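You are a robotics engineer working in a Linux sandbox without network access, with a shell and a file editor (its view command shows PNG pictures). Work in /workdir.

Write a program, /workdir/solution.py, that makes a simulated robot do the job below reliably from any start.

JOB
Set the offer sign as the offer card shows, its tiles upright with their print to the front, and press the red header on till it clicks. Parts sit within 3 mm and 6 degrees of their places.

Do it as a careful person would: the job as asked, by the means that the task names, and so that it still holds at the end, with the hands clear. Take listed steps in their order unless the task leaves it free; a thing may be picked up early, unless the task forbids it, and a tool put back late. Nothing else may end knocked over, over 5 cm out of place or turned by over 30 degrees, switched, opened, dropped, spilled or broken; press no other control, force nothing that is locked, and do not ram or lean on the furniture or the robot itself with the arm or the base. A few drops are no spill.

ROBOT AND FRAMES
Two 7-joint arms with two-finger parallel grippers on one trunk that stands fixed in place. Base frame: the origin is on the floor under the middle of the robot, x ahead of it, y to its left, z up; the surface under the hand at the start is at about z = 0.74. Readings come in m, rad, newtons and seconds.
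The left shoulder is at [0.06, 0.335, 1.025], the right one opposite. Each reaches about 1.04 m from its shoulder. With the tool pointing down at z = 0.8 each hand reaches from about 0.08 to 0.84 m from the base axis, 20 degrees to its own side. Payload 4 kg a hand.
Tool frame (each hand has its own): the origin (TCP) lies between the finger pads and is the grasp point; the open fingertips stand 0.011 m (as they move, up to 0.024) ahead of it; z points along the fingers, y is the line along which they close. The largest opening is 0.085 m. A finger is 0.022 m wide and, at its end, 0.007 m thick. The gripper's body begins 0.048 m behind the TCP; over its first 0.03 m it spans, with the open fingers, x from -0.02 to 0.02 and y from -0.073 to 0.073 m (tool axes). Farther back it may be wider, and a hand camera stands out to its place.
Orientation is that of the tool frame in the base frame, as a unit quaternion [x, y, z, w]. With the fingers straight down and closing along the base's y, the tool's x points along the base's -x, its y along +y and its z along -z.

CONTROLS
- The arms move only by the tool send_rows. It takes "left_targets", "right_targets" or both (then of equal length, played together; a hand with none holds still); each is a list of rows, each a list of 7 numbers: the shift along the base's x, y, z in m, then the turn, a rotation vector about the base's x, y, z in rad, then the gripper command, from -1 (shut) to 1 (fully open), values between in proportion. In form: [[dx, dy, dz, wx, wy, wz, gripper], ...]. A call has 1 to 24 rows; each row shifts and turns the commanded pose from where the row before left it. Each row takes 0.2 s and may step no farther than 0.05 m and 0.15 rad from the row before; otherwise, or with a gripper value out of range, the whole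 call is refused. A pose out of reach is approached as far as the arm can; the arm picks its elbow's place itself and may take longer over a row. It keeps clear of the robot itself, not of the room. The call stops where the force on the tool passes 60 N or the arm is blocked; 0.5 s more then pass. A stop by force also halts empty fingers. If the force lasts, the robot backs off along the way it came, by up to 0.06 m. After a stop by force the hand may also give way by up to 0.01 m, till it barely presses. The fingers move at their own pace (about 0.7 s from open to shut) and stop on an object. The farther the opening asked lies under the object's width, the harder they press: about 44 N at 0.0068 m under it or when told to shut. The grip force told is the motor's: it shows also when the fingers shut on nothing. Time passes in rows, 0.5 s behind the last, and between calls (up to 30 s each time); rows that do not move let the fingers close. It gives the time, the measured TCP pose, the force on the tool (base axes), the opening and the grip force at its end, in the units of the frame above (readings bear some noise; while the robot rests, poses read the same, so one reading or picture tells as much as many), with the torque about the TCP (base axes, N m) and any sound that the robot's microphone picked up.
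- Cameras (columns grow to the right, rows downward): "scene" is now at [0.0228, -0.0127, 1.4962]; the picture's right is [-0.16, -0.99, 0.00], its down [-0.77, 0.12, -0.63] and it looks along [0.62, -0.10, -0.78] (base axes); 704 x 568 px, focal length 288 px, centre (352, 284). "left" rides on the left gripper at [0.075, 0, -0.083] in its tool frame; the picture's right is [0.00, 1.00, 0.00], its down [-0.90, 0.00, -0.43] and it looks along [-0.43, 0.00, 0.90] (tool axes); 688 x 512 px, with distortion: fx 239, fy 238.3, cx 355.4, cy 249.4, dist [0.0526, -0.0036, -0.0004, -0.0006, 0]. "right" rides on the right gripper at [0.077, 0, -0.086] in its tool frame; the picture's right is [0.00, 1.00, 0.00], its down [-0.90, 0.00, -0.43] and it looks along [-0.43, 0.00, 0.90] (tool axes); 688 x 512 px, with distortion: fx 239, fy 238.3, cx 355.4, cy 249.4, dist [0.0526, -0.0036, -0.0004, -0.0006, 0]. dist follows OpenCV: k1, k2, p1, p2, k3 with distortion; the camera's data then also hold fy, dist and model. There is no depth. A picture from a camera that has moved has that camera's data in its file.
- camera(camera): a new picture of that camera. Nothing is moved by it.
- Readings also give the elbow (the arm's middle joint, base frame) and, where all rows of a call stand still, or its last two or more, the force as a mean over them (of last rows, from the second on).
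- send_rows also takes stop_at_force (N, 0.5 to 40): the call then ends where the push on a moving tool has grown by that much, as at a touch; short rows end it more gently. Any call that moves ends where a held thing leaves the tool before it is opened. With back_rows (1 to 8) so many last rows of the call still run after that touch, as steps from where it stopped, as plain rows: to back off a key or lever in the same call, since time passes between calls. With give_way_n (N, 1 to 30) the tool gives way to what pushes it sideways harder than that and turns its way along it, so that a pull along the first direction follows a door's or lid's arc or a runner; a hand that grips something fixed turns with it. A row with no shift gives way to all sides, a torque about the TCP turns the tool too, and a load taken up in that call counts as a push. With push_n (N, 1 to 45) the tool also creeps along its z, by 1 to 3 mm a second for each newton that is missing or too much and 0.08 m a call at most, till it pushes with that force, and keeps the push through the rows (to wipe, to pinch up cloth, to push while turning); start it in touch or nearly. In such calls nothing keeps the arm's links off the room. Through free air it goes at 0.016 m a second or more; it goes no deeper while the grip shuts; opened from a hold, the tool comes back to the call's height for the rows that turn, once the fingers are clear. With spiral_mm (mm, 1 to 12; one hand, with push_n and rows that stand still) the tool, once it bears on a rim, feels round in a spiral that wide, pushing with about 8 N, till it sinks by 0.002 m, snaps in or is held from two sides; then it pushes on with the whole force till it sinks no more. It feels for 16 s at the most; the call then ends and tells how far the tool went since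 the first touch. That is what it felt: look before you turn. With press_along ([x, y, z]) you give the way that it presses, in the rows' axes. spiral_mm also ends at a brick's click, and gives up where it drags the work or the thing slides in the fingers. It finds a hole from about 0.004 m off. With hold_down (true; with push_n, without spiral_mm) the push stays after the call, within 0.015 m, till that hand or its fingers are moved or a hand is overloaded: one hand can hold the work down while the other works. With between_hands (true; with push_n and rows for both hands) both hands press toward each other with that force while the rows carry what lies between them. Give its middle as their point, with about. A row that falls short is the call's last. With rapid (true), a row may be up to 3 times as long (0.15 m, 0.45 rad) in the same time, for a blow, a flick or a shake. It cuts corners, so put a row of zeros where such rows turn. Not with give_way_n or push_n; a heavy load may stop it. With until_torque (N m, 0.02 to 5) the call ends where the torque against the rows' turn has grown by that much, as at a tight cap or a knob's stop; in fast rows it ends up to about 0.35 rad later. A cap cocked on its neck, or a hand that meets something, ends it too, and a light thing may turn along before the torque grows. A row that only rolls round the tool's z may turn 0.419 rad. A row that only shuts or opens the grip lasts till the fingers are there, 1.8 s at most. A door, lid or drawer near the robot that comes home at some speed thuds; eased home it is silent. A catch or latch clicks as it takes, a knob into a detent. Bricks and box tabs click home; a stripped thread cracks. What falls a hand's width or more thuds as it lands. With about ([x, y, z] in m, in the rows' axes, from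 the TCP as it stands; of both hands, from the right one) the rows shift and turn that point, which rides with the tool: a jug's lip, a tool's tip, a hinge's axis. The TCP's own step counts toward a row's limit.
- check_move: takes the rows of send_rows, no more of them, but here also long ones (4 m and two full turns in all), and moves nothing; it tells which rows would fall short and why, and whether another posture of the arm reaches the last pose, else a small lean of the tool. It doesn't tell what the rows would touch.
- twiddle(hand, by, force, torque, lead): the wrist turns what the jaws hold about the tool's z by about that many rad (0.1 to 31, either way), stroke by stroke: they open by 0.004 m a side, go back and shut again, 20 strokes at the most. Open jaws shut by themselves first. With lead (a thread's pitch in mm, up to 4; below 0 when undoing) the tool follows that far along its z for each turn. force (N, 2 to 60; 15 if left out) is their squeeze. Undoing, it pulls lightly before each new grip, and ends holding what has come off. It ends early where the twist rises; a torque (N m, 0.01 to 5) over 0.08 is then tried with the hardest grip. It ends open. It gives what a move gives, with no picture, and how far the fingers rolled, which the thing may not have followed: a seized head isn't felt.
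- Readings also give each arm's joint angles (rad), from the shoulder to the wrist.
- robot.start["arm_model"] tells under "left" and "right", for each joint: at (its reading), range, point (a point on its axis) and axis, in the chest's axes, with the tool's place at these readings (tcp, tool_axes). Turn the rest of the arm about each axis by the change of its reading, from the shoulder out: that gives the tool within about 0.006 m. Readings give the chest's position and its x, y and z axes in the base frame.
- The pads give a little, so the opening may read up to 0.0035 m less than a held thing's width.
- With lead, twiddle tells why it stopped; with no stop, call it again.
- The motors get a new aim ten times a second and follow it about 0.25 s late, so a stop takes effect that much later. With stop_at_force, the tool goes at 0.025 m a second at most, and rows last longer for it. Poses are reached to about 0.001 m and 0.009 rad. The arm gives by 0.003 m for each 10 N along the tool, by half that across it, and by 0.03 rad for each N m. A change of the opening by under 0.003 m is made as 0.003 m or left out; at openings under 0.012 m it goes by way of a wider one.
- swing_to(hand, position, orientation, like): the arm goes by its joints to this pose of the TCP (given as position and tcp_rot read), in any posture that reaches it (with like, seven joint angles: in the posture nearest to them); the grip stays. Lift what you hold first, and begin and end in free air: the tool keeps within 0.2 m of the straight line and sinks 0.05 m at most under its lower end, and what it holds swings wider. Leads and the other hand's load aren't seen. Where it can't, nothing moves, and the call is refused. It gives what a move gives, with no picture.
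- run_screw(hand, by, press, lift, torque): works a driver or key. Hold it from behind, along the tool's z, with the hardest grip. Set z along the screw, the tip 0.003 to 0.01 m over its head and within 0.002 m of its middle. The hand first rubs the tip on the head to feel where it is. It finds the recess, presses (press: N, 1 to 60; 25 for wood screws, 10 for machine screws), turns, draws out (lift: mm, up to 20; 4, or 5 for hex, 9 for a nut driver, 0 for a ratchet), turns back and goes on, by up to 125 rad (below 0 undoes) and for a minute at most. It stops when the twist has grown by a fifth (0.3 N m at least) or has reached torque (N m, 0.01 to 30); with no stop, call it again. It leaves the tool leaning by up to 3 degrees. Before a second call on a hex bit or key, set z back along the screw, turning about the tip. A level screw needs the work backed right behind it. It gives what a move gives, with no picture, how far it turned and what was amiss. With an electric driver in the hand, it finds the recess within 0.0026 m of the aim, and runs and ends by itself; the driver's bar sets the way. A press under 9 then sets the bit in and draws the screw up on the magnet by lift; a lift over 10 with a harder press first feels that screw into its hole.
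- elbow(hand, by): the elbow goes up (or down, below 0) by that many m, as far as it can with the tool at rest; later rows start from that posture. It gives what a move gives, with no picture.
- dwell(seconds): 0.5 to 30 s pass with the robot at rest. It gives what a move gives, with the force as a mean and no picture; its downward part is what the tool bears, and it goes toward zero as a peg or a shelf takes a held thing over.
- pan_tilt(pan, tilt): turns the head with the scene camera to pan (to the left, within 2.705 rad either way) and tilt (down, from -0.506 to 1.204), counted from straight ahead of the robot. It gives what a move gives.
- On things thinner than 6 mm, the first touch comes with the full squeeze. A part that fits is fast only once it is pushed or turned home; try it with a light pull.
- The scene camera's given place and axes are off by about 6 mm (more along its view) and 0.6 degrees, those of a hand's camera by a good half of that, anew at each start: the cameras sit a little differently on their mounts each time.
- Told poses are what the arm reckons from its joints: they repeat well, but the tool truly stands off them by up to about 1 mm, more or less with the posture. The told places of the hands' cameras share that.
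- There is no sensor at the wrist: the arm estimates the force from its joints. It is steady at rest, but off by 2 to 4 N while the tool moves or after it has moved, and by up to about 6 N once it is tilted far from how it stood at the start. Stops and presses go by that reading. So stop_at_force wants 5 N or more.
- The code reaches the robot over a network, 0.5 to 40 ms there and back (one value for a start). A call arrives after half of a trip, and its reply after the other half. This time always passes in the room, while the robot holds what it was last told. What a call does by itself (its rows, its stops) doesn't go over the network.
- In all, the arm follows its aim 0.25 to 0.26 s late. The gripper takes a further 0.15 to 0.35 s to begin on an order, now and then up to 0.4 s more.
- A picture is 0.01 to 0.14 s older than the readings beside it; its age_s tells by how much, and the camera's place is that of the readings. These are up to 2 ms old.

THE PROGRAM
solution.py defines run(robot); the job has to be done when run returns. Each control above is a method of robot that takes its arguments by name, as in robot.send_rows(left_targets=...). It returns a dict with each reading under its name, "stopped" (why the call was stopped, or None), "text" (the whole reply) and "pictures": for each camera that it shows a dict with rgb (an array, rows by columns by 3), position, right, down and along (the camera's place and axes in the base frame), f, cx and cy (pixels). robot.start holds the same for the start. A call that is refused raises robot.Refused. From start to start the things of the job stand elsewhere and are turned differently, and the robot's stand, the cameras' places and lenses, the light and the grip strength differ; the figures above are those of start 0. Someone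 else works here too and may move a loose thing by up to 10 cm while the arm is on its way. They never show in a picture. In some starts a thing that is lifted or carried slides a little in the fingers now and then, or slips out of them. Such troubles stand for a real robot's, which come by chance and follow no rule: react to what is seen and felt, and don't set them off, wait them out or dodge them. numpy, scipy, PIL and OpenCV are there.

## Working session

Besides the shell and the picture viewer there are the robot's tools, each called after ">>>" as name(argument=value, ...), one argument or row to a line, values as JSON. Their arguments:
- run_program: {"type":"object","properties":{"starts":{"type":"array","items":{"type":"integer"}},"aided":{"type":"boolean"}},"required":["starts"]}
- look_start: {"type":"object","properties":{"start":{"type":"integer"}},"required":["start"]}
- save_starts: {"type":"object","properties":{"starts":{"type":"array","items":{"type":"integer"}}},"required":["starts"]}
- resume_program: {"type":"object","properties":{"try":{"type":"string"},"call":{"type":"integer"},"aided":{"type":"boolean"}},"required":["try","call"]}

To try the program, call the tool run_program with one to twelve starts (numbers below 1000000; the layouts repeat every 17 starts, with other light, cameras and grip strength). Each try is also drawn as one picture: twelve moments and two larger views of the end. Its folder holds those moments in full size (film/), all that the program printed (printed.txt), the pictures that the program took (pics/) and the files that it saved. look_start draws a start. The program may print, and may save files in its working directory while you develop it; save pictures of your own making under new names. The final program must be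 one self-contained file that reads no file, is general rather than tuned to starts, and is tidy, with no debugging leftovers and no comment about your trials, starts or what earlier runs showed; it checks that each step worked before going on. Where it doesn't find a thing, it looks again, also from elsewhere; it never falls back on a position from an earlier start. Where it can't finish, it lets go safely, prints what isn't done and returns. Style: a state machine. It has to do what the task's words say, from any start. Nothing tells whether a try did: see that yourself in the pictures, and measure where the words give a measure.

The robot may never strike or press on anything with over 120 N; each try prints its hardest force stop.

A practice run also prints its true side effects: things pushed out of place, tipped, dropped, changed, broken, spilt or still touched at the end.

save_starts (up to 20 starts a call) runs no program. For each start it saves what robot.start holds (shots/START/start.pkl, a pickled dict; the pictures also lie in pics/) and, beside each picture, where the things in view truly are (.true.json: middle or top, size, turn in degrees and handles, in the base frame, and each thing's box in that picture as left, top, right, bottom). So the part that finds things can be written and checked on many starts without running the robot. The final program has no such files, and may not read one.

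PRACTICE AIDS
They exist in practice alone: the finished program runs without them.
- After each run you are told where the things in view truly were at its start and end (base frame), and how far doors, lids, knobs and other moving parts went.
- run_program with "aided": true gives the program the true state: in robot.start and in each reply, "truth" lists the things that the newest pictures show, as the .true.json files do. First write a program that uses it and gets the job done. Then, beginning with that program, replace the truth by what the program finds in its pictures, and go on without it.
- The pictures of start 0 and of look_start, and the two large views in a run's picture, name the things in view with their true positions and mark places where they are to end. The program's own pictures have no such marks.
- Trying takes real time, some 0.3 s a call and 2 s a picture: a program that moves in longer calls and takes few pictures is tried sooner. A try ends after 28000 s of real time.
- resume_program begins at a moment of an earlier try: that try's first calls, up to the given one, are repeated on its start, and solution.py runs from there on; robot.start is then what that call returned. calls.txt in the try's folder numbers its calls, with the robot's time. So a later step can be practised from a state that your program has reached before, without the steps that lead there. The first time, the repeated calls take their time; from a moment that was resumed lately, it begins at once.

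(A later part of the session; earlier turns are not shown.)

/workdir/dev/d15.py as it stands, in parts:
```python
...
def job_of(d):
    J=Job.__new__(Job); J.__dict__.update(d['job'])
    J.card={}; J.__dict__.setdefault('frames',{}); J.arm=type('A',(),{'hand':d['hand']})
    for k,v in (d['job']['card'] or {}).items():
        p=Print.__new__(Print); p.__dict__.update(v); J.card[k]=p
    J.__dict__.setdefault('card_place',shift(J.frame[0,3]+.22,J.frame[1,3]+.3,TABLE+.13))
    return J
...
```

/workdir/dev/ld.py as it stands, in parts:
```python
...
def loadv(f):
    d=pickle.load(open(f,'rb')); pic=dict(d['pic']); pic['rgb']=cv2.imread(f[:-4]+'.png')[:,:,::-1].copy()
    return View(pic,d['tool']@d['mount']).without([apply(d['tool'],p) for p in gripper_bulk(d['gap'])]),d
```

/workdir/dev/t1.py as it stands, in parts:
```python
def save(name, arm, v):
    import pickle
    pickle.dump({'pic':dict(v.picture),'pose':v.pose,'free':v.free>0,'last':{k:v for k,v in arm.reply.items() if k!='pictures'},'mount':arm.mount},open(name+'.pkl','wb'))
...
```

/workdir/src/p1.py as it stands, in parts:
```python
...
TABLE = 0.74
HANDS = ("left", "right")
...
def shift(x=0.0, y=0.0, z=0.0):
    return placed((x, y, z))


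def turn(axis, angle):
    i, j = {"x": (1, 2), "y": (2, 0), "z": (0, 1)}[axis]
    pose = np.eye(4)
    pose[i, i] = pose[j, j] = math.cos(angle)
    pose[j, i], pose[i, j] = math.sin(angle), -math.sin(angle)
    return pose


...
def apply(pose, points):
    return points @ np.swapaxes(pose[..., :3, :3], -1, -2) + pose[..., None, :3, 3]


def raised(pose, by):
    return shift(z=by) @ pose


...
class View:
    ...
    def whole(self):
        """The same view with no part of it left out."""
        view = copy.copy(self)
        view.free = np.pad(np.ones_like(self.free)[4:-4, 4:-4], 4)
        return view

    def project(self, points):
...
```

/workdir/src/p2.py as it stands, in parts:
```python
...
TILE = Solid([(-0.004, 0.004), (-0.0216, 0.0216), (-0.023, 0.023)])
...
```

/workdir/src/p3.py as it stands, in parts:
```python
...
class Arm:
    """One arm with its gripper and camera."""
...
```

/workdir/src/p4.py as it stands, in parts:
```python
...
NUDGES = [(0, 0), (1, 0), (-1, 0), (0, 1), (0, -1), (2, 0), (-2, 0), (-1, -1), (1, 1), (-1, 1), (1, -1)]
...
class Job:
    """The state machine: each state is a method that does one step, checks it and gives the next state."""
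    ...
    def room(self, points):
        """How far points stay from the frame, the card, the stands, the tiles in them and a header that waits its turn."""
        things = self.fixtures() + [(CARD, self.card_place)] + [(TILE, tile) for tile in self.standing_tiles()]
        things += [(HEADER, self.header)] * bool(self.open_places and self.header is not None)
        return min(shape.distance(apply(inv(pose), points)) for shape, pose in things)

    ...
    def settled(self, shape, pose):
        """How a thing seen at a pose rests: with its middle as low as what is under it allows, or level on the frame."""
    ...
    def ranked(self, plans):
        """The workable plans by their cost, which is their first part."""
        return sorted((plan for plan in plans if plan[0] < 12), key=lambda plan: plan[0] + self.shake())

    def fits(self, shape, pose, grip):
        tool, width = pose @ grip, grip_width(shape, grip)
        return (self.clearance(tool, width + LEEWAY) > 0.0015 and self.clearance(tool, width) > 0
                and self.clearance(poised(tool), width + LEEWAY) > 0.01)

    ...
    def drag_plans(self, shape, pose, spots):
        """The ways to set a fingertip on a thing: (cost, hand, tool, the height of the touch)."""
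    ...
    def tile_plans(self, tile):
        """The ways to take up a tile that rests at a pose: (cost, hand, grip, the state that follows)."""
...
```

View /workdir/runs/038_start118/film.png

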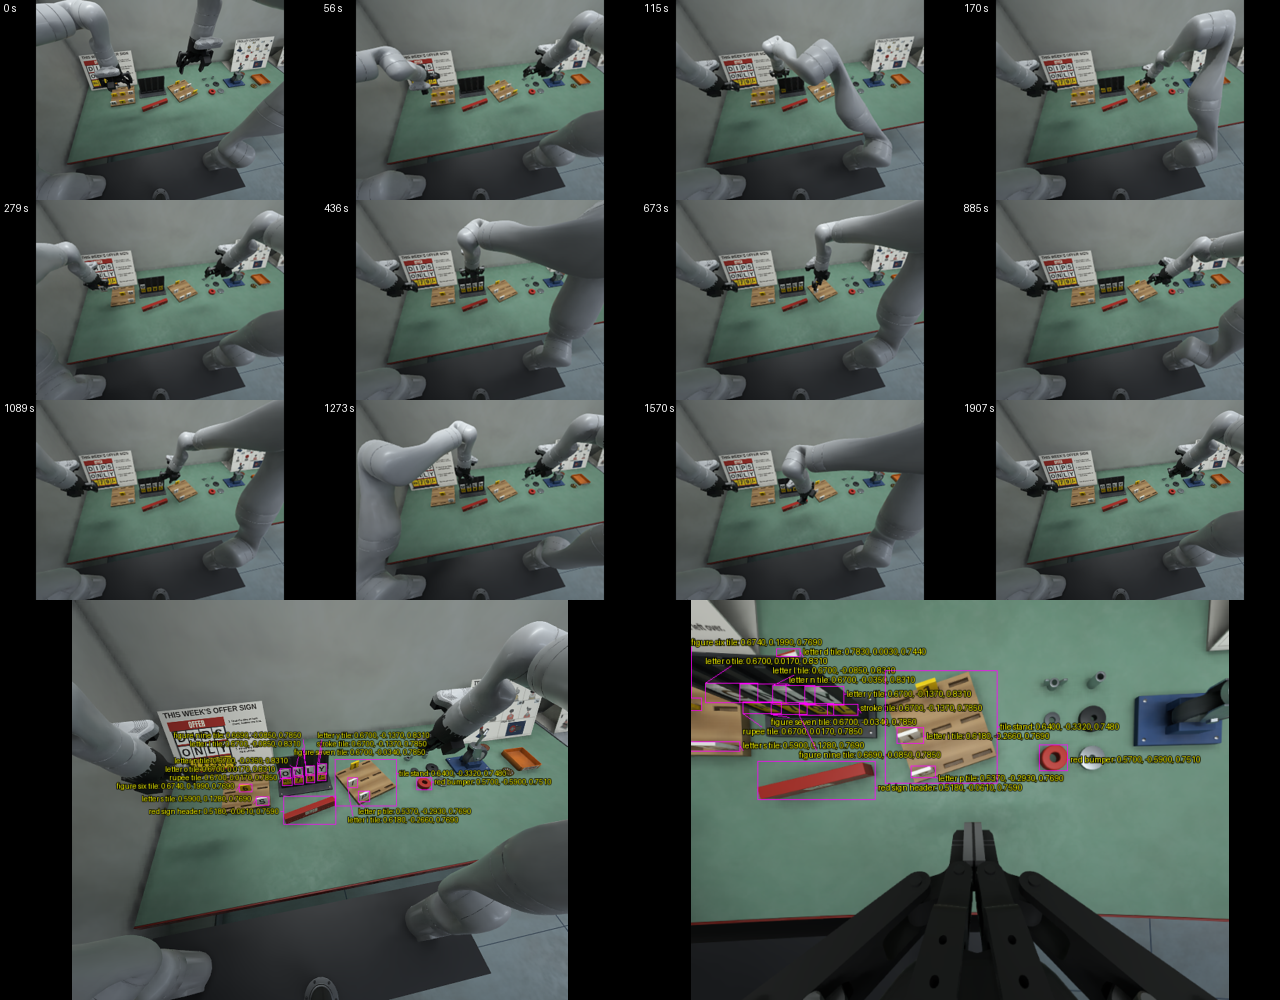

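```bash
cd /workdir && cp solution.py dev/solution_038.py && sed -n 185,260p runs/038_start118/calls.txt | tr '\n' ';'; echo; ls runs/038_start118/pics/*.png | sed 's/.*\///' | sort -n | sed -n 50,90p | tr '\n' ' '; cat dev/build.py; ls dev
```

```text
185 347.3 s camera;186 348.4 s send_rows;187 350.1 s send_rows;188 351.3 s send_rows;189 353.4 s send_rows;190 353.4 s camera;191 357.4 s swing_to;192 358.3 s send_rows;193 364.3 s swing_to;194 367.2 s send_rows;195 367.2 s camera;196 369.8 s send_rows;197 369.9 s camera;198 371.8 s send_rows;199 373.1 s send_rows;200 375.1 s send_rows;201 376.2 s send_rows;202 382.1 s swing_to;203 383.1 s send_rows;204 386.2 s send_rows;205 386.3 s camera;206 390.6 s swing_to;207 393.1 s send_rows;208 393.2 s camera;209 394.9 s send_rows;210 397.3 s swing_to;211 398.2 s send_rows;212 398.2 s camera;213 400.6 s swing_to;214 401.6 s send_rows;215 401.6 s camera;216 405.2 s swing_to;217 406.2 s send_rows;218 406.2 s camera;219 408.7 s swing_to;220 409.6 s send_rows;221 409.6 s camera;222 410.7 s send_rows;223 412.6 s swing_to;224 413.6 s send_rows;225 413.6 s camera;226 418.4 s swing_to;227 419.3 s send_rows;228 419.4 s camera;229 421.7 s swing_to;230 422.7 s send_rows;231 422.7 s camera;232 429.7 s swing_to;233 430.6 s send_rows;234 436.5 s swing_to;235 437.4 s send_rows;236 437.4 s camera;237 439.8 s swing_to;238 440.7 s send_rows;239 440.8 s camera;240 444.5 s swing_to;241 445.4 s send_rows;242 445.4 s camera;243 447.2 s swing_to;244 448.1 s send_rows;245 448.1 s camera;246 449.4 s send_rows;247 454.5 s swing_to;248 455.7 s send_rows;249 455.7 s camera;250 456.9 s send_rows;251 463.5 s swing_to;252 464.5 s send_rows;253 464.5 s camera;254 466.7 s swing_to;255 467.6 s send_rows;256 467.6 s camera;257 470.1 s swing_to;258 471.1 s send_rows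;259 471.1 s camera;260 474.0 s swing_to;
223_right.png 228_left.png 231_left.png 239_left.png 243_left.png 247_left.png 250_left.png 253_left.png 256_left.png 261_left.png 264_left.png 267_left.png 273_right.png 276_right.png 279_right.png 282_right.png 286_right.png 291_right.png 294_right.png 297_right.png 300_right.png 303_right.png 307_right.png 311_right.png 315_right.png 318_right.png 321_right.png 325_right.png 332_left.png 336_left.png 340_left.png 344_left.png 348_left.png 352_left.png 355_left.png 359_left.png 362_left.png 365_left.png 368_left.png 372_left.png 377_left.png import sys,glob,pickle,base64,zlib,os
# usage: build.py final | dev [extra.py] [resume=runs/X/sNNN_state.pkl[:state]]
s=''.join(open(f).read() for f in sorted(glob.glob('/workdir/src/p*.py')))
if sys.argv[1]!='final':
    s+=open('/workdir/dev/hook.py').read()
    for a in sys.argv[2:]:
        if a.startswith('resume='):
            f,_,st=a[7:].partition(':'); name,d=pickle.load(open(f,'rb')); n=int(os.path.basename(f)[1:].split('_')[0])
            s+='\nRESUME=%r\n'%base64.b64encode(zlib.compress(pickle.dumps((n,st or name,d)))).decode(); print('resume at call',n,st or name)
        else: s+='\n'+open(a).read()
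compile(s,'solution.py','exec'); open('/workdir/solution.py','w').write(s); print(len(s.split('\n')),'lines')
ba.npy
ba.py
base.py
build.py
col.py
d1.py
d10.py
d11.py
d12.py
d13.py
d14.py
d15.py
d16.py
d17.py
d18.py
d19.py
d2.py
d20.py
d21.py
d22.py
d23.py
d24.py
d25.py
d26.py
d27.py
d28.py
d29.py
d3.py
d30.pkl
d30.py
d31.py
d32.npy
d32.py
d33.py
d34.py
d35.py
d36.py
d37.pkl
d37.py
d38.py
d39.py
d4.py
d40.py
d41.py
d42.py
d43.py
d44.py
d45.py
d46.py
d5.py
d6.py
d7.py
d8.py
d9.py
e1.py
e10.py
e11.py
e12.py
e13.py
e14.py
e15.py
e16.py
e17.py
e2.py
e3.py
e9.py
ends.py
fr_all.py
geo.py
grip.py
gripE.npy
groups.pkl
groups_old.pkl
hook.py
kin.py
ld.py
lg.sh
lib.py
sheet.py
solution_038.py
src_011
src_017
src_022
src_031
src_032
src_036
src_037
st.sh
sub.py
t1.py
tri.py
x1.py
x2.py
x3.py
x4.py
x5.py
x6.py
x7.py
```

```bash
cd /workdir && python3 - <<'EOF'
from PIL import Image, ImageDraw
import glob,os
r='runs/038_start118/pics/'
names=['231_left','239_left','243_left','247_left','250_left','264_left','267_left','273_right','276_right']
sheet=Image.new('RGB',(3*516,3*384))
for k,n in enumerate(names):
    im=Image.open(r+n+'.png').convert('RGB').resize((516,384)); ImageDraw.Draw(im).text((4,370),n,fill=(255,255,0))
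    sheet.paste(im,(k%3*516,k//3*384))
sheet.save('pics/a.png')
EOF
cat dev/hook.py; cat dev/x4.py; cat dev/d15.py dev/ld.py dev/d41.py dev/lg.sh dev/st.sh
```

```text
# ======== DEV HOOK
import pickle, sys, os, time, traceback, base64, zlib
np.set_printoptions(precision=4,suppress=True,linewidth=200)
LOG=open('log.txt','w')
def log(*a):
    print(*a,file=LOG); LOG.flush()
def vec(T): return np.r_[T[:3,3],Rotation.from_matrix(T[:3,:3]).as_rotvec()]
class Spy:
    def __init__(s,robot): s._r=robot; s.n=0; s.start=robot.start; s.Refused=robot.Refused; s.t=0; s.notes=[]; s.state=''; s.truth=None; s.elb=0
    def __getattr__(s,name):
        f=getattr(s._r,name)
        def call(**kw):
            s.n+=1
            try: r=f(**kw)
            except s.Refused as e:
                log(f'  #{s.n}',name,'REFUSED',str(e)[:50],np.round(kw.get('like',[]),1),np.round(kw.get('position',[]),2)); s.notes.append(f'#{s.n} refused'); s.n-=1; raise
            s.t=r.get('time',s.t)
            hs=[h for h in HANDS if h+'_targets' in kw or kw.get('hand')==h]
            if name!='camera':
                log(f'  #{s.n}',name,{k:(len(v) if 'targets' in k else v) for k,v in kw.items() if k not in('position','orientation','like','hand')},'t',s.t,*[(h[0],r[h+'_position'],'F',r[h+'_force'],'gap',r[h+'_finger_gap'],'elb',np.round(r[h+'_elbow'],2).tolist(),np.round(r[h+'_joint angles'][4:],1).tolist()) for h in hs if h+'_position' in r],r.get('stopped') or '',r.get('heard') or '')
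                if r.get('stopped') and s.state not in('press_header','drag_tile','drag_header','shift_tile'): s.notes.append(f"#{s.n} {s.state}: {r['stopped'].split(': ')[-1][:12]}")
            if r.get('heard') and s.state!='insert_tile': s.notes.append(f"#{s.n} {s.state}: {str(r['heard'])[:30]}") if 'check' not in s.state else 0
            if 'left_elbow' in r: s.elb=max(s.elb,r['left_elbow'][1])
            if 'truth' in r: s.truth=r['truth']
            return r
        return call
_look=Arm.look
def look(self):
    v=_look(self); r=self.robot
    d={'pic':{k:x for k,x in v.picture.items() if k!='rgb'},'pose':v.pose,'hand':self.hand,'gap':float(self['finger_gap']),'tool':self.tool,'mount':self.mount,'truth':getattr(r,'truth',None),'job':snapshot(JOB)}
    name=f'v{r.n:03d}_{r.state}_{self.hand[0]}'
    pickle.dump(d,open(name+'.pkl','wb')); cv2.imwrite(name+'.png',v.picture['rgb'][:,:,::-1]); log(f'  #{r.n} look',name)
    return v
Arm.look=look
_fit=fit
def fit(views,shape,material,pose,slack,start=None,reaches=(4,2.5,1.5)):
    p,q=_fit(views,shape,material,pose,slack,start,reaches)
    if JOB.robot.state not in('read_tiles','find_dropped_tile') or shape is STAND: log('    fit',next((k for k,v in globals().items() if v is shape),'?'),material,round(q,2),(vec(inv(pose)@p)*1000).round(1),'at',p[:3,3])
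    return p,q
SH=('PLAIN_TILE','MARKED_TILE','HEADER')
def snapshot(job):
    d={k:v for k,v in job.__dict__.items() if k not in('robot','arms','arm','card','calibrate')}
    d['card']=job.card and {k:v.__dict__ for k,v in job.card.items()}
    d['shape']=next((k for k in SH if globals()[k] is job.shape),None); d['dropped_shape']=next((k for k in SH if globals()[k] is job.dropped_shape),None)
    d['arm']=job.arm and job.arm.hand
    d['arms']={h:{k:v for k,v in a.__dict__.items() if k not in('robot','reply')} for h,a in job.arms.items()}
    return d
_step=Job.step
def step(self,state):
    r=self.robot; r.state=state.__name__
    log('STATE',r.state,'after call',r.n,'t',r.t,'open',len(self.open_places))
    pickle.dump((r.state,snapshot(self)),open(f's{r.n:03d}_{r.state}.pkl','wb'))
    nxt=_step(self,state)
    if nxt==self.recover: r.notes.append(f'#{r.n} REC')
    if r.state=='find_dropped_tile' and self.dropped is not None: log('    dropped',self.dropped[:3,3],-self.dropped[:3,0].round(2),self.dropped_shape is MARKED_TILE,self.dropped_read)
    if r.state in('pick_dropped_tile','drag_tile','turn_tile','shift_tile','drag_header','find_stand','examine_tile'): r.notes.append(r.state[:-5].replace('_dropped',''))
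    elif self.visits[state.__name__,len(self.open_places)]>1 and r.state not in('pick_tile','check_tile','carry_tile','find_dropped_tile','check_header'): r.notes.append(f'again {state.__name__}/{len(self.open_places)}')
    return DIVERT(self,nxt) if nxt else None
Job.step=step
DIVERT=lambda job,nxt:nxt
RESUME=None
def run(robot):
    global JOB
    spy=Spy(robot); state=None
    if RESUME:
        spy.n,name,d=pickle.loads(zlib.decompress(base64.b64decode(RESUME)))
        JOB=job=Job.__new__(Job); job.__dict__.update(d); job.robot=spy; job.arms={}
        reply=robot.send_rows(**{h+'_targets':[[0]*6+[2*d['arms'][h]['opening']/FULL_GAP-1]] for h in HANDS}); spy.n+=1
        for h in HANDS:
            a=Arm.__new__(Arm); a.__dict__.update(d['arms'][h]); a.robot=spy; a.reply=reply; job.arms[h]=a
        job.arm=job.arms.get(d['arm']); job.shape=globals().get({'TILE':'MARKED_TILE'}.get(d.get('shape'),d.get('shape'))); job.dropped_shape=globals().get(d.get('dropped_shape'))
        for k,v in (d['card'] or {}).items():
            p=Print.__new__(Print); p.__dict__.update(v); job.card[k]=p
        state=getattr(job,name); job.visits.clear(); job.__dict__.setdefault('frames',{}); job.__dict__.setdefault('card_place',shift(job.frame[0,3]+.22,job.frame[1,3]+.3,TABLE+.13))
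    else: JOB=job=Job(spy)
    if state:
        first=[state]; job.calibrate=state
    try: job.run()
    except SystemExit: pass
    except Exception: print(traceback.format_exc(limit=-4,chain=False)[-500:])
    print('t',spy.t,'calls',spy.n,'elb',spy.elb,'cpu',round(time.process_time()),'; '.join(spy.notes)[:700])
import random
_carry=Job.carry_tile
def carry_tile(self):
    n=12-len(self.open_places); seed=int(self.frame[0,3]*1e7)
    if self.attempt(self.carry_tile)>0 or n not in random.Random(seed).sample(range(12),4) or not self.arm.holds(): return _carry(self)
    arm=self.arm; rng=random.Random(seed+n)
    above=raised(self.mouth(self.frame,self.open_places[0][1]),TILE_SIZE[2]/2+0.016)@inv(self.held); before=shift(-0.1)@above
    goals=[lifted(arm.aim)]+[shift(before[0,3]-arm.aim[0,3])@lifted(arm.aim)]*int(arm.aim[0,3]>before[0,3])+[lifted(before),before,shift(-0.02)@above]
    rows=[]
    for goal in goals:
        way=np.r_[goal[:3,3]-arm.aim[:3,3],Rotation.from_matrix(goal[:3,:3]@arm.aim[:3,:3].T).as_rotvec()]
        c=max(1,math.ceil(np.linalg.norm(way[:3])/(.025 if goal is goals[-1] else .04)),math.ceil(np.linalg.norm(way[3:])/.11)); rows+=[(way/c).tolist()+[-1]  for _ in range(c)]; arm.aim=goal
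    k=rng.randrange(1,len(rows))
    for r in rows[k:]: r[6]=0.6
    rows=rows[:k+4]+[[0]*6+[0.6]]*2
    for i in range(0,len(rows),24): arm.note(self.robot.send_rows(**{arm.hand+'_targets':rows[i:i+24]}))
    arm.aim=arm.tool; arm.opening=0; arm.grip(0)
    self.robot.notes.append(f'DROP{n}')
    return self.recover
carry_tile.__name__='carry_tile'; Job.carry_tile=carry_tile
import sys; sys.path.insert(0,'/workdir/dev')
from ld import *
def job_of(d):
    J=Job.__new__(Job); J.__dict__.update(d['job'])
    J.card={}; J.__dict__.setdefault('frames',{}); J.arm=type('A',(),{'hand':d['hand']})
    for k,v in (d['job']['card'] or {}).items():
        p=Print.__new__(Print); p.__dict__.update(v); J.card[k]=p
    J.__dict__.setdefault('card_place',shift(J.frame[0,3]+.22,J.frame[1,3]+.3,TABLE+.13))
    return J
if __name__=='__main__':
  ims=[]
  for f in sys.argv[1:]:
    v,d=loadv(f); J=job_of(d); s=f.split('/')[1][4:]+' '+f.split('/')[2][:4]+':'
    for sp in J.stray_tiles(v):
        t=measure_flat_tile(v,sp,J.settled); s+=f' {sp[:3,3].round(3)}'
        if t is not None:
            p=read_tile(v,t); s+=f' -> {t[:3,3].round(3)} yaw {math.degrees(heading(t)):.0f} n{-t[2,0]:.3f} {p.colour[0]} ink {int(p.inked)} {p.likeness(J.card[J.open_places[0]]):.2f};'
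    print(s)
import sys; sys.path.insert(0,'/workdir/dev')
from lib import *
import collections
def loadv(f):
    d=pickle.load(open(f,'rb')); pic=dict(d['pic']); pic['rgb']=cv2.imread(f[:-4]+'.png')[:,:,::-1].copy()
    return View(pic,d['tool']@d['mount']).without([apply(d['tool'],p) for p in gripper_bulk(d['gap'])]),d
import sys; sys.path.insert(0,'/workdir/dev')
from d15 import *
import lib
run=sys.argv[1]; P=shift(*map(float,sys.argv[3:6])); views,spots=[],[]
for n in sys.argv[2].split(','):
    v,d=loadv(glob.glob(f'runs/{run}/v{int(n):03d}_*.pkl')[0]); J=job_of(d)
    near=min(J.stray_tiles(v),key=lambda s:apart(s,P)[0]); views.append(v); spots.append(near)
w=J.card[J.open_places[0]]
for g in tile_guesses(views,spots,w.colour,J.settled): print('guess',g[:3,3].round(3),g[:3,0].round(2))
shape,t,share=measure_loose_tile(views,spots,J.card[J.open_places[0]].colour,J.settled)
print(shape is MARKED_TILE,t[:3,3].round(3),t[:3,0].round(2),t[:3,2].round(2),share,[round(colour_share(v,t,w.colour),2) for v in views],[round(read_tile(v,t).likeness(w),2) for v in views])
ims=[]
for v in views:
    x,y=np.clip((v.project(P[None,:3,3])[0]*2).astype(int),80,[1376-80,1024-80])
    ims.append(draw(v,[(TILE,t)],2,.8)[y-80:y+80,x-80:x+80].copy())
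    ims.append(cv2.resize(np.dstack([(v.like[w.colour]*255).astype(np.uint8)]*3),None,fx=2,fy=2)[y-80:y+80,x-80:x+80].copy())
    px=v.project(apply(P,grid([0],[0,.004],[-.008,0.021]))); print(v.read(v.image,px).round().tolist())
sheet(ims,8)
#!/bin/bash
# lg.sh run from-pattern nlines
sed -n "/$2/,\$p" /workdir/runs/$1/log.txt | sed -E -e "s/_targets//; s/send_rows //; s/; the commanded.*//; s/'elb', \[[^]]*\], //; s/[{}'(),]//g; s/  +/ /g; s/stopped in row//; s/changed by.*//; s/stop_at_force/saf/; s/(left|right) hand://" | cut -c1-150 | head -${3:-30}
#!/bin/bash
# st.sh run from to : states and dropped poses
awk -v a=$2 -v b=$3 '/^STATE/{n=$5} n>=a&&n<=b' /workdir/runs/$1/log.txt | grep -E "^STATE|dropped \[|REFUSED" | sed -E 's/STATE ([a-z_]+) after call ([0-9]+).*/\1@\2/; s/_dropped_tile/_dr/; s/_tile//; s/ +/ /g; s/ dropped/\n  dropped/; s/REFUSED.*/REF/; s/swing_to//' | tr '\n' ' ' | sed 's/  dropped/\n/g'; echo
```

View /workdir/pics/a.png

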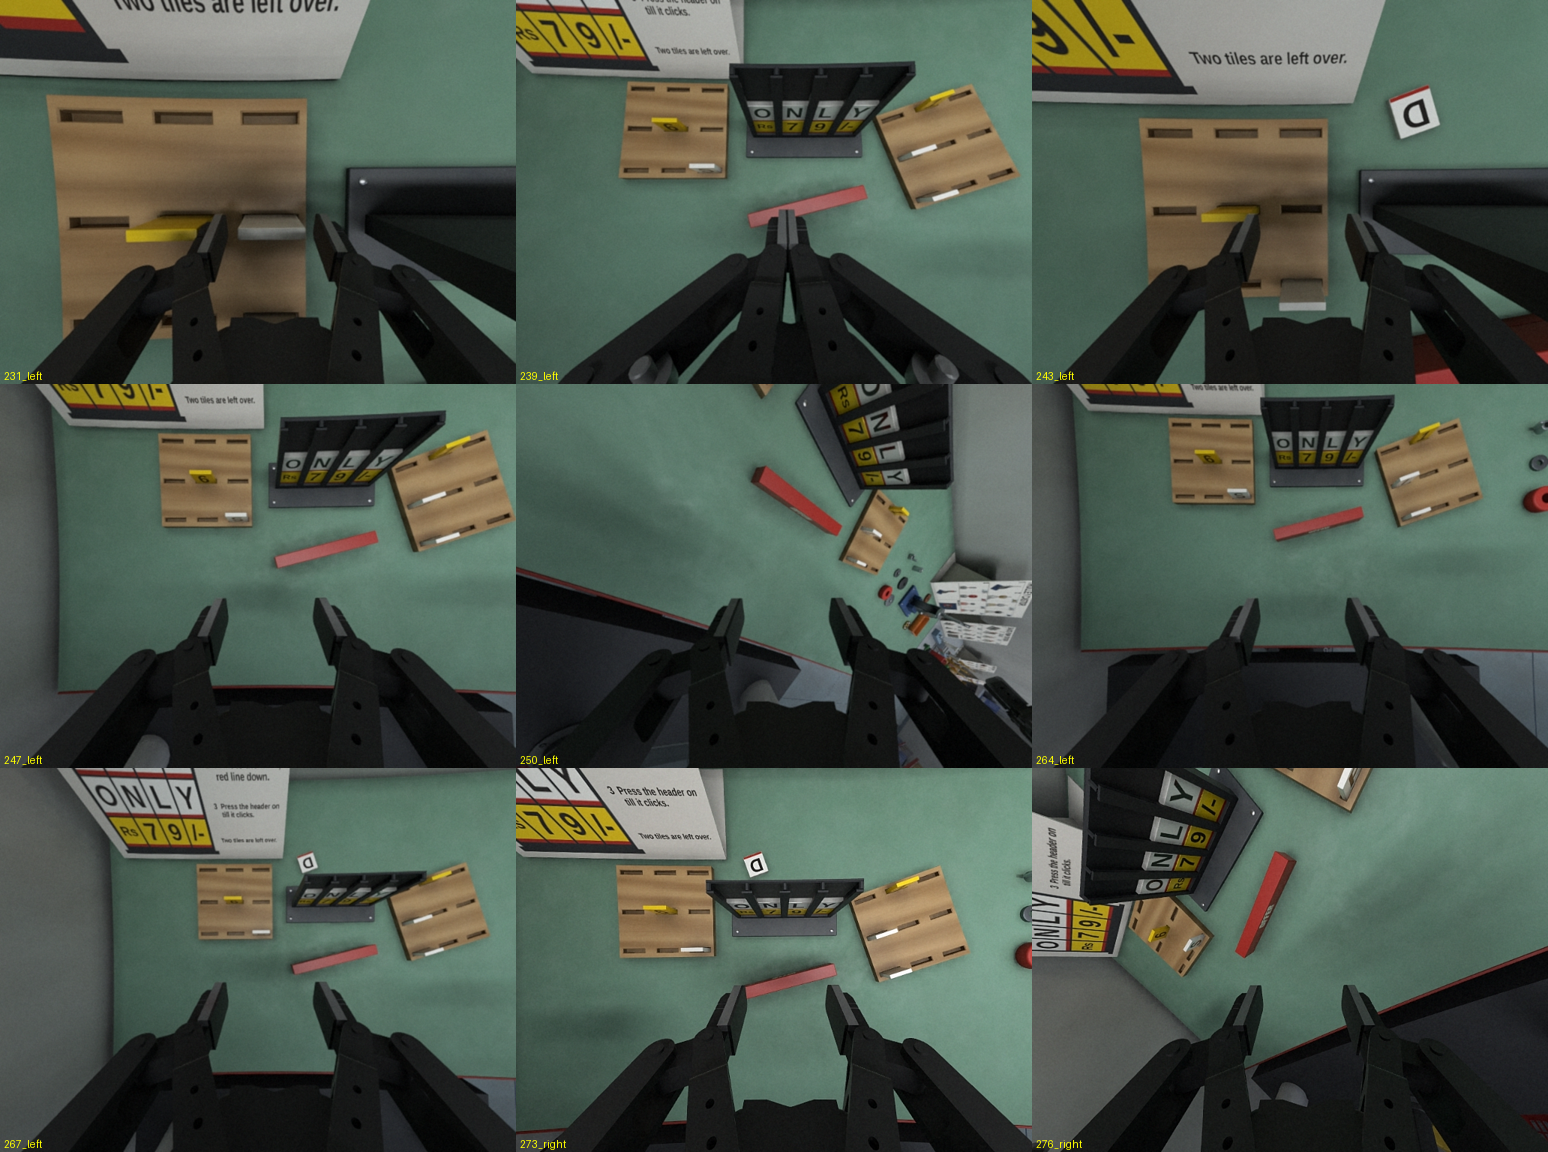

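```bash
cd /workdir && cat dev/lib.py; ls runs | sed 's/_start.*//' | uniq -c | tail -12 | tr '\n' ' '; ls shots | tr '\n' ' '; ls runs/03[2-6]_start*/s*_pick_tile.pkl | sed 's/\/s[0-9]*_.*//' | uniq | tr '\n' ' '; nproc
```

```text
import pickle,glob,json,sys,os,time
import numpy as np
np.set_printoptions(precision=4,suppress=True,linewidth=200)
for _f in sorted(glob.glob('/workdir/src/p*.py')): exec(compile(open(_f).read(),_f,'exec'))
def toolT(r,h): return placed(r[h+'_position'],Rotation.from_quat(r[h+'_tcp_rot']).as_matrix())
def draw(view,items,scale=2,gamma=.7,crop=None):
    im=(255*(view.image[:,:,::-1]/255)**gamma).astype(np.uint8); im=cv2.resize(im,None,fx=scale,fy=scale,interpolation=cv2.INTER_CUBIC); al=[]
    for sh,po in items:
        _,px,n=traced(view,sh,po)
        for u in px: cv2.circle(im,tuple(np.round((u+.5)*scale-.5).astype(int)),1,(255,0,255),-1); al.append(u)
    if crop:
        c=np.median(al,0)*scale if al else np.array(im.shape[1::-1])/2; c=np.clip(c,[crop[0]//2,crop[1]//2],[im.shape[1]-crop[0]//2,im.shape[0]-crop[1]//2]).astype(int)
        im=im[c[1]-crop[1]//2:c[1]+crop[1]//2,c[0]-crop[0]//2:c[0]+crop[0]//2]
    return im
def sheet(ims,cols,name='/workdir/pics/a.png'):
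    h=max(i.shape[0] for i in ims); w=max(i.shape[1] for i in ims); W=np.zeros(((len(ims)+cols-1)//cols*h,cols*w,3),np.uint8)
    for k,im in enumerate(ims): W[k//cols*h:k//cols*h+im.shape[0],k%cols*w:k%cols*w+im.shape[1]]=im
    cv2.imwrite(name,W)
def vec(T): return np.r_[T[:3,3],Rotation.from_matrix(T[:3,:3]).as_rotvec()]
      1 028       1 029       1 030       6 031       4 032       4 033       5 034       6 035       4 036       6 037      11 038       1 tmp 0 1 10 11 12 13 14 15 16 2 3 4 5 6 7 8 9 runs/032_start34 runs/032_start38 runs/032_start39 runs/032_start44 runs/033_start34 runs/033_start40 runs/033_start41 runs/033_start43 runs/034_start41 runs/034_start42 runs/034_start45 runs/034_start46 runs/034_start47 2
```

```bash
cd /workdir && python3 - <<'EOF'
import json,glob
for s in (0,1,5,16):
    for f in glob.glob(f'shots/{s}/pics/*.true.json'):
        d=json.load(open(f))
        things=d if isinstance(d,list) else d.get('things',d)
        print(s,f.split('/')[-1],[ (t.get('name'),t.get('middle') or t.get('top'),t.get('size')) for t in things if 'tile' not in t.get('name','') and 'header' not in t.get('name','')])
EOF
cat runs/038_start118/pics/243_left.json; cat runs/038_start118/pics/273_right.json
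```

```text
0 000_scene.true.json []
0 000_right.true.json []
0 000_left.true.json []
1 000_scene.true.json []
1 000_right.true.json []
1 000_left.true.json []
5 000_scene.true.json []
5 000_right.true.json []
5 000_left.true.json []
16 000_scene.true.json []
16 000_right.true.json []
16 000_left.true.json []
{"position": [0.71, 0.1298, 0.9538], "right": [0.002, -1.0, -0.0003], "down": [-0.9981, -0.002, 0.0617], "along": [-0.0617, 0.0003, -0.9981], "f": 239.0, "cx": 355.4, "cy": 249.4, "fy": 238.3, "dist": [0.0526, -0.0036, -0.0004, -0.0006, 0], "model": "radial", "age_s": 0.021}{"position": [0.5725, -0.0573, 1.1602], "right": [-0.0038, -1.0, -0.0026], "down": [-1.0, 0.0038, 0.0047], "along": [-0.0047, 0.0026, -1.0], "f": 239.0, "cx": 355.4, "cy": 249.4, "fy": 238.3, "dist": [0.0526, -0.0036, -0.0004, -0.0006, 0], "model": "radial", "age_s": 0.018}
```

```bash
cd /workdir && cat > dev/d47.py <<'EOF'
import sys; sys.path.insert(0,'/workdir/dev')
from d15 import *
ims=[]
for r in ['032_start34','032_start38','032_start39','032_start44','033_start40','034_start42']:
    f=sorted(glob.glob(f'runs/{r}/v*_read_offer_*.pkl'))[0]
    v,d=loadv(f); J=job_of(d); v=v.whole()
    im=(255*(v.image[:,:,::-1]/255)**.8).astype(np.uint8).copy()
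    F=J.frame
    for pts,c in (([(0.126,0.135,0),(0.126,0.465,0),(0.235,0.465,0.235),(0.235,0.135,0.235)],(255,0,255)),):
        P=apply(F,np.array(pts)); L=np.vstack([np.linspace(P[i],P[(i+1)%4],30) for i in range(4)])
        for u in v.project(L): cv2.circle(im,tuple(np.round(u).astype(int)),1,c,-1)
    ims.append(cv2.resize(im,(516,384))); print(r,F[:3,3])
sheet(ims,3)
EOF
python3 dev/d47.py
```

```text
032_start34 [ 0.6691 -0.1106  0.74  ]
032_start38 [ 0.6703 -0.0083  0.74  ]
032_start39 [ 0.769  -0.0588  0.74  ]
032_start44 [ 0.6702 -0.0607  0.74  ]
033_start40 [0.6677 0.0413 0.74  ]
034_start42 [ 0.6686 -0.0601  0.74  ]
```

View /workdir/pics/a.png

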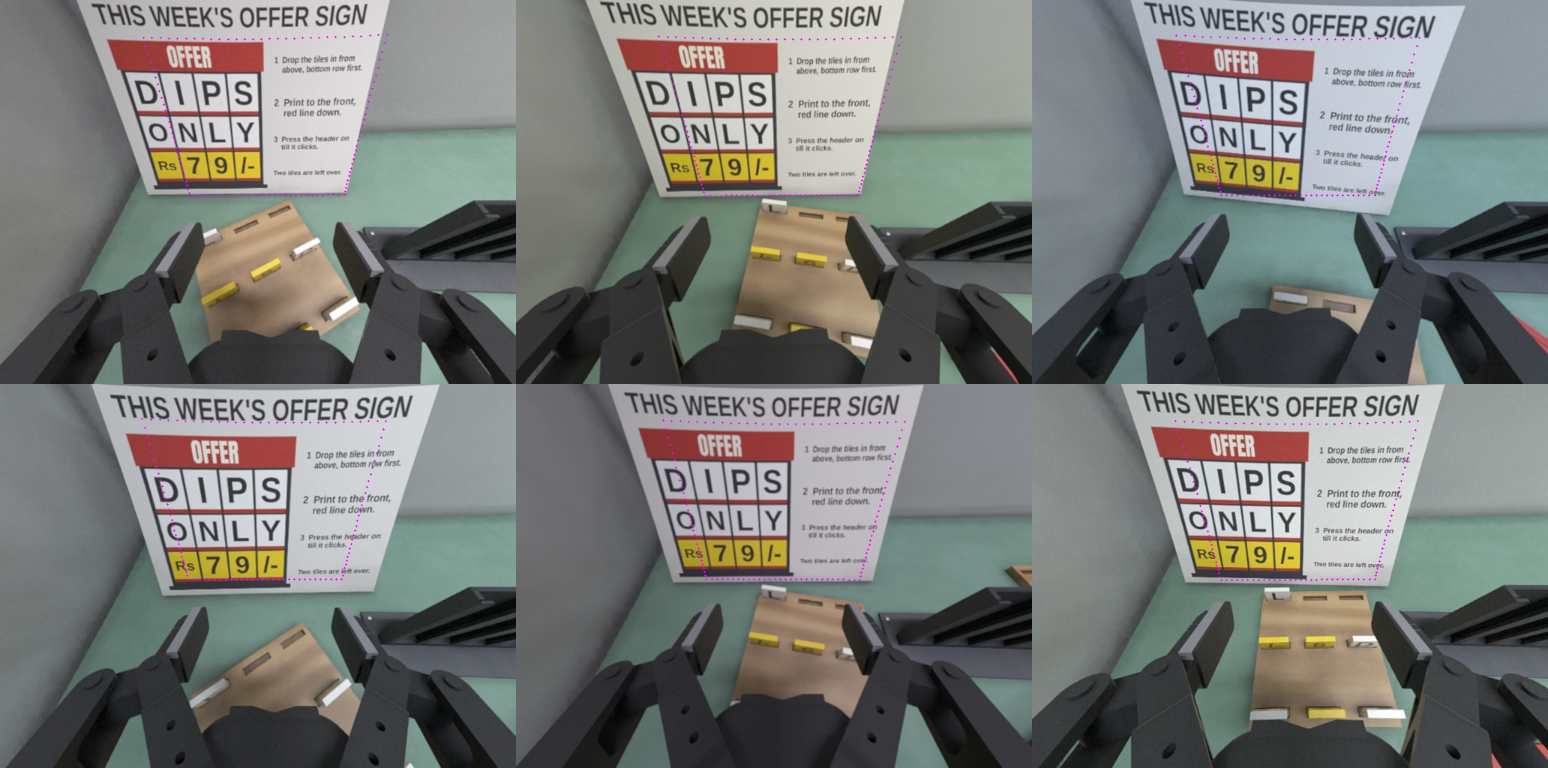

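```bash
cd /workdir && cat > dev/d48.py <<'EOF'
import sys; sys.path.insert(0,'/workdir/dev')
from d15 import *
class R: pass
def full(run):
    f=sorted(glob.glob(f'runs/{run}/s*_pick_tile.pkl'),key=lambda p:int(p.split('/')[-1][1:].split('_')[0]))[4]
    name,d=pickle.load(open(f,'rb')); J=Job.__new__(Job); J.__dict__.update(d); J.visits.clear()
    J.__dict__.setdefault('card_place',shift(J.frame[0,3]+.22,J.frame[1,3]+.3,TABLE+.13))
    r=R(); r.start=pickle.load(open('shots/0/start.pkl','rb')); J.arms={h:Arm(r,h) for h in HANDS}
    for a in J.arms.values(): a.middle=J.frame[1,3]
    return J
if __name__=='__main__':
  rng=np.random.default_rng(1)
  for run in sys.argv[1:]:
    J=full(run); print(run,J.frame[:2,3]); t0=time.time()
    for dx in (0.2,0.15,0.11,0.075,0.035):
        row=''
        for dy in (0.12,0.04,-0.04,-0.12,-0.2):
            tile=J.settled(TILE,J.frame@shift(dx,dy,0.004)@turn('z',rng.uniform(0,6.28))@turn('y',math.pi/2))
            if J.room(apply(raised(tile,.003),TILE.points))<0: row+='   x  '; continue
            J.dropped_read=True
            p=next((p for p in J.ranked(J.tile_plans(tile)) if J.fits(TILE,tile,p[2])),None)
            if p: row+=f' P{p[0]:4.1f}'; continue
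            p=J.ranked(J.drag_plans(TILE,tile,0.014*np.array(NUDGES[:5])))
            row+=f' d{p[0][0]:4.1f}' if p else '   -  '
        print(dx,'\t',row,flush=True)
    print(time.time()-t0)
EOF
(timeout 570 python3 dev/d48.py 034_start42 > /tmp/a.txt 2>&1 &) ; timeout 570 python3 dev/d48.py 033_start41 032_start39; cat /tmp/a.txt
```

```text
Traceback (most recent call last):
  File "/workdir/dev/d48.py", line 14, in <module>
    J=full(run); print(run,J.frame[:2,3]); t0=time.time()
  File "/workdir/dev/d48.py", line 5, in full
    f=sorted(glob.glob(f'runs/{run}/s*_pick_tile.pkl'),key=lambda p:int(p.split('/')[-1][1:].split('_')[0]))[4]
      ~~~~~~~~~~~~~~~~~~~~~~~~~~~~~~~~~~~~~~~~~~~~~~~~~~~~~~~~~~~~~~~~~~~~~~~~~~~~~~~~~~~~~~~~~~~~~~~~~~~~~~^^^
IndexError: list index out of range
```

```bash
cd /workdir && sleep 45; cat /tmp/a.txt; timeout 500 python3 dev/d48.py 034_start41 032_start39; cat /tmp/a.txt
```

```text
034_start42 [ 0.6686 -0.0601]
0.2 	    x     x   P 7.5 P 5.9 P 5.3
0.15 	    x     x   P 5.6 P 5.7 P 5.5
0.11 	  d 2.6 d 2.7 d 2.1 P 5.3 P 4.4
0.075 	  d 1.1 d 5.3 d 5.0 d 1.1 P 4.4
0.035 	  P 5.5   -     -   P 5.9 P 4.0
25.439554452896118
034_start41 [ 0.7207 -0.0102]
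0.2 	    x     x   P10.3 d 0.9 P 6.6
0.15 	    x     x   d 1.5 P 5.6 P 5.8
0.11 	  d 2.3   -   d 4.6 d 0.9 P 5.6
0.075 	  d 1.1   -     -   d 1.2 P 4.9
0.035 	  P 8.3   -     -   d 2.6 P 5.9
34.293848752975464
032_start39 [ 0.769  -0.0588]
0.2 	    x     x     -   d 2.6 d 1.9
0.15 	    x     x   d 3.4 d 0.9 d 1.4
0.11 	  d 2.2   -     -   d 2.3 P 6.4
0.075 	  d 1.4   -     -   d 3.2 P 5.7
0.035 	  d 1.6   -     -   d 2.7 P 5.2
44.259474992752075
034_start42 [ 0.6686 -0.0601]
0.2 	    x     x   P 7.5 P 5.9 P 5.3
0.15 	    x     x   P 5.6 P 5.7 P 5.5
0.11 	  d 2.6 d 2.7 d 2.1 P 5.3 P 4.4
0.075 	  d 1.1 d 5.3 d 5.0 d 1.1 P 4.4
0.035 	  P 5.5   -     -   P 5.9 P 4.0
25.439554452896118
```

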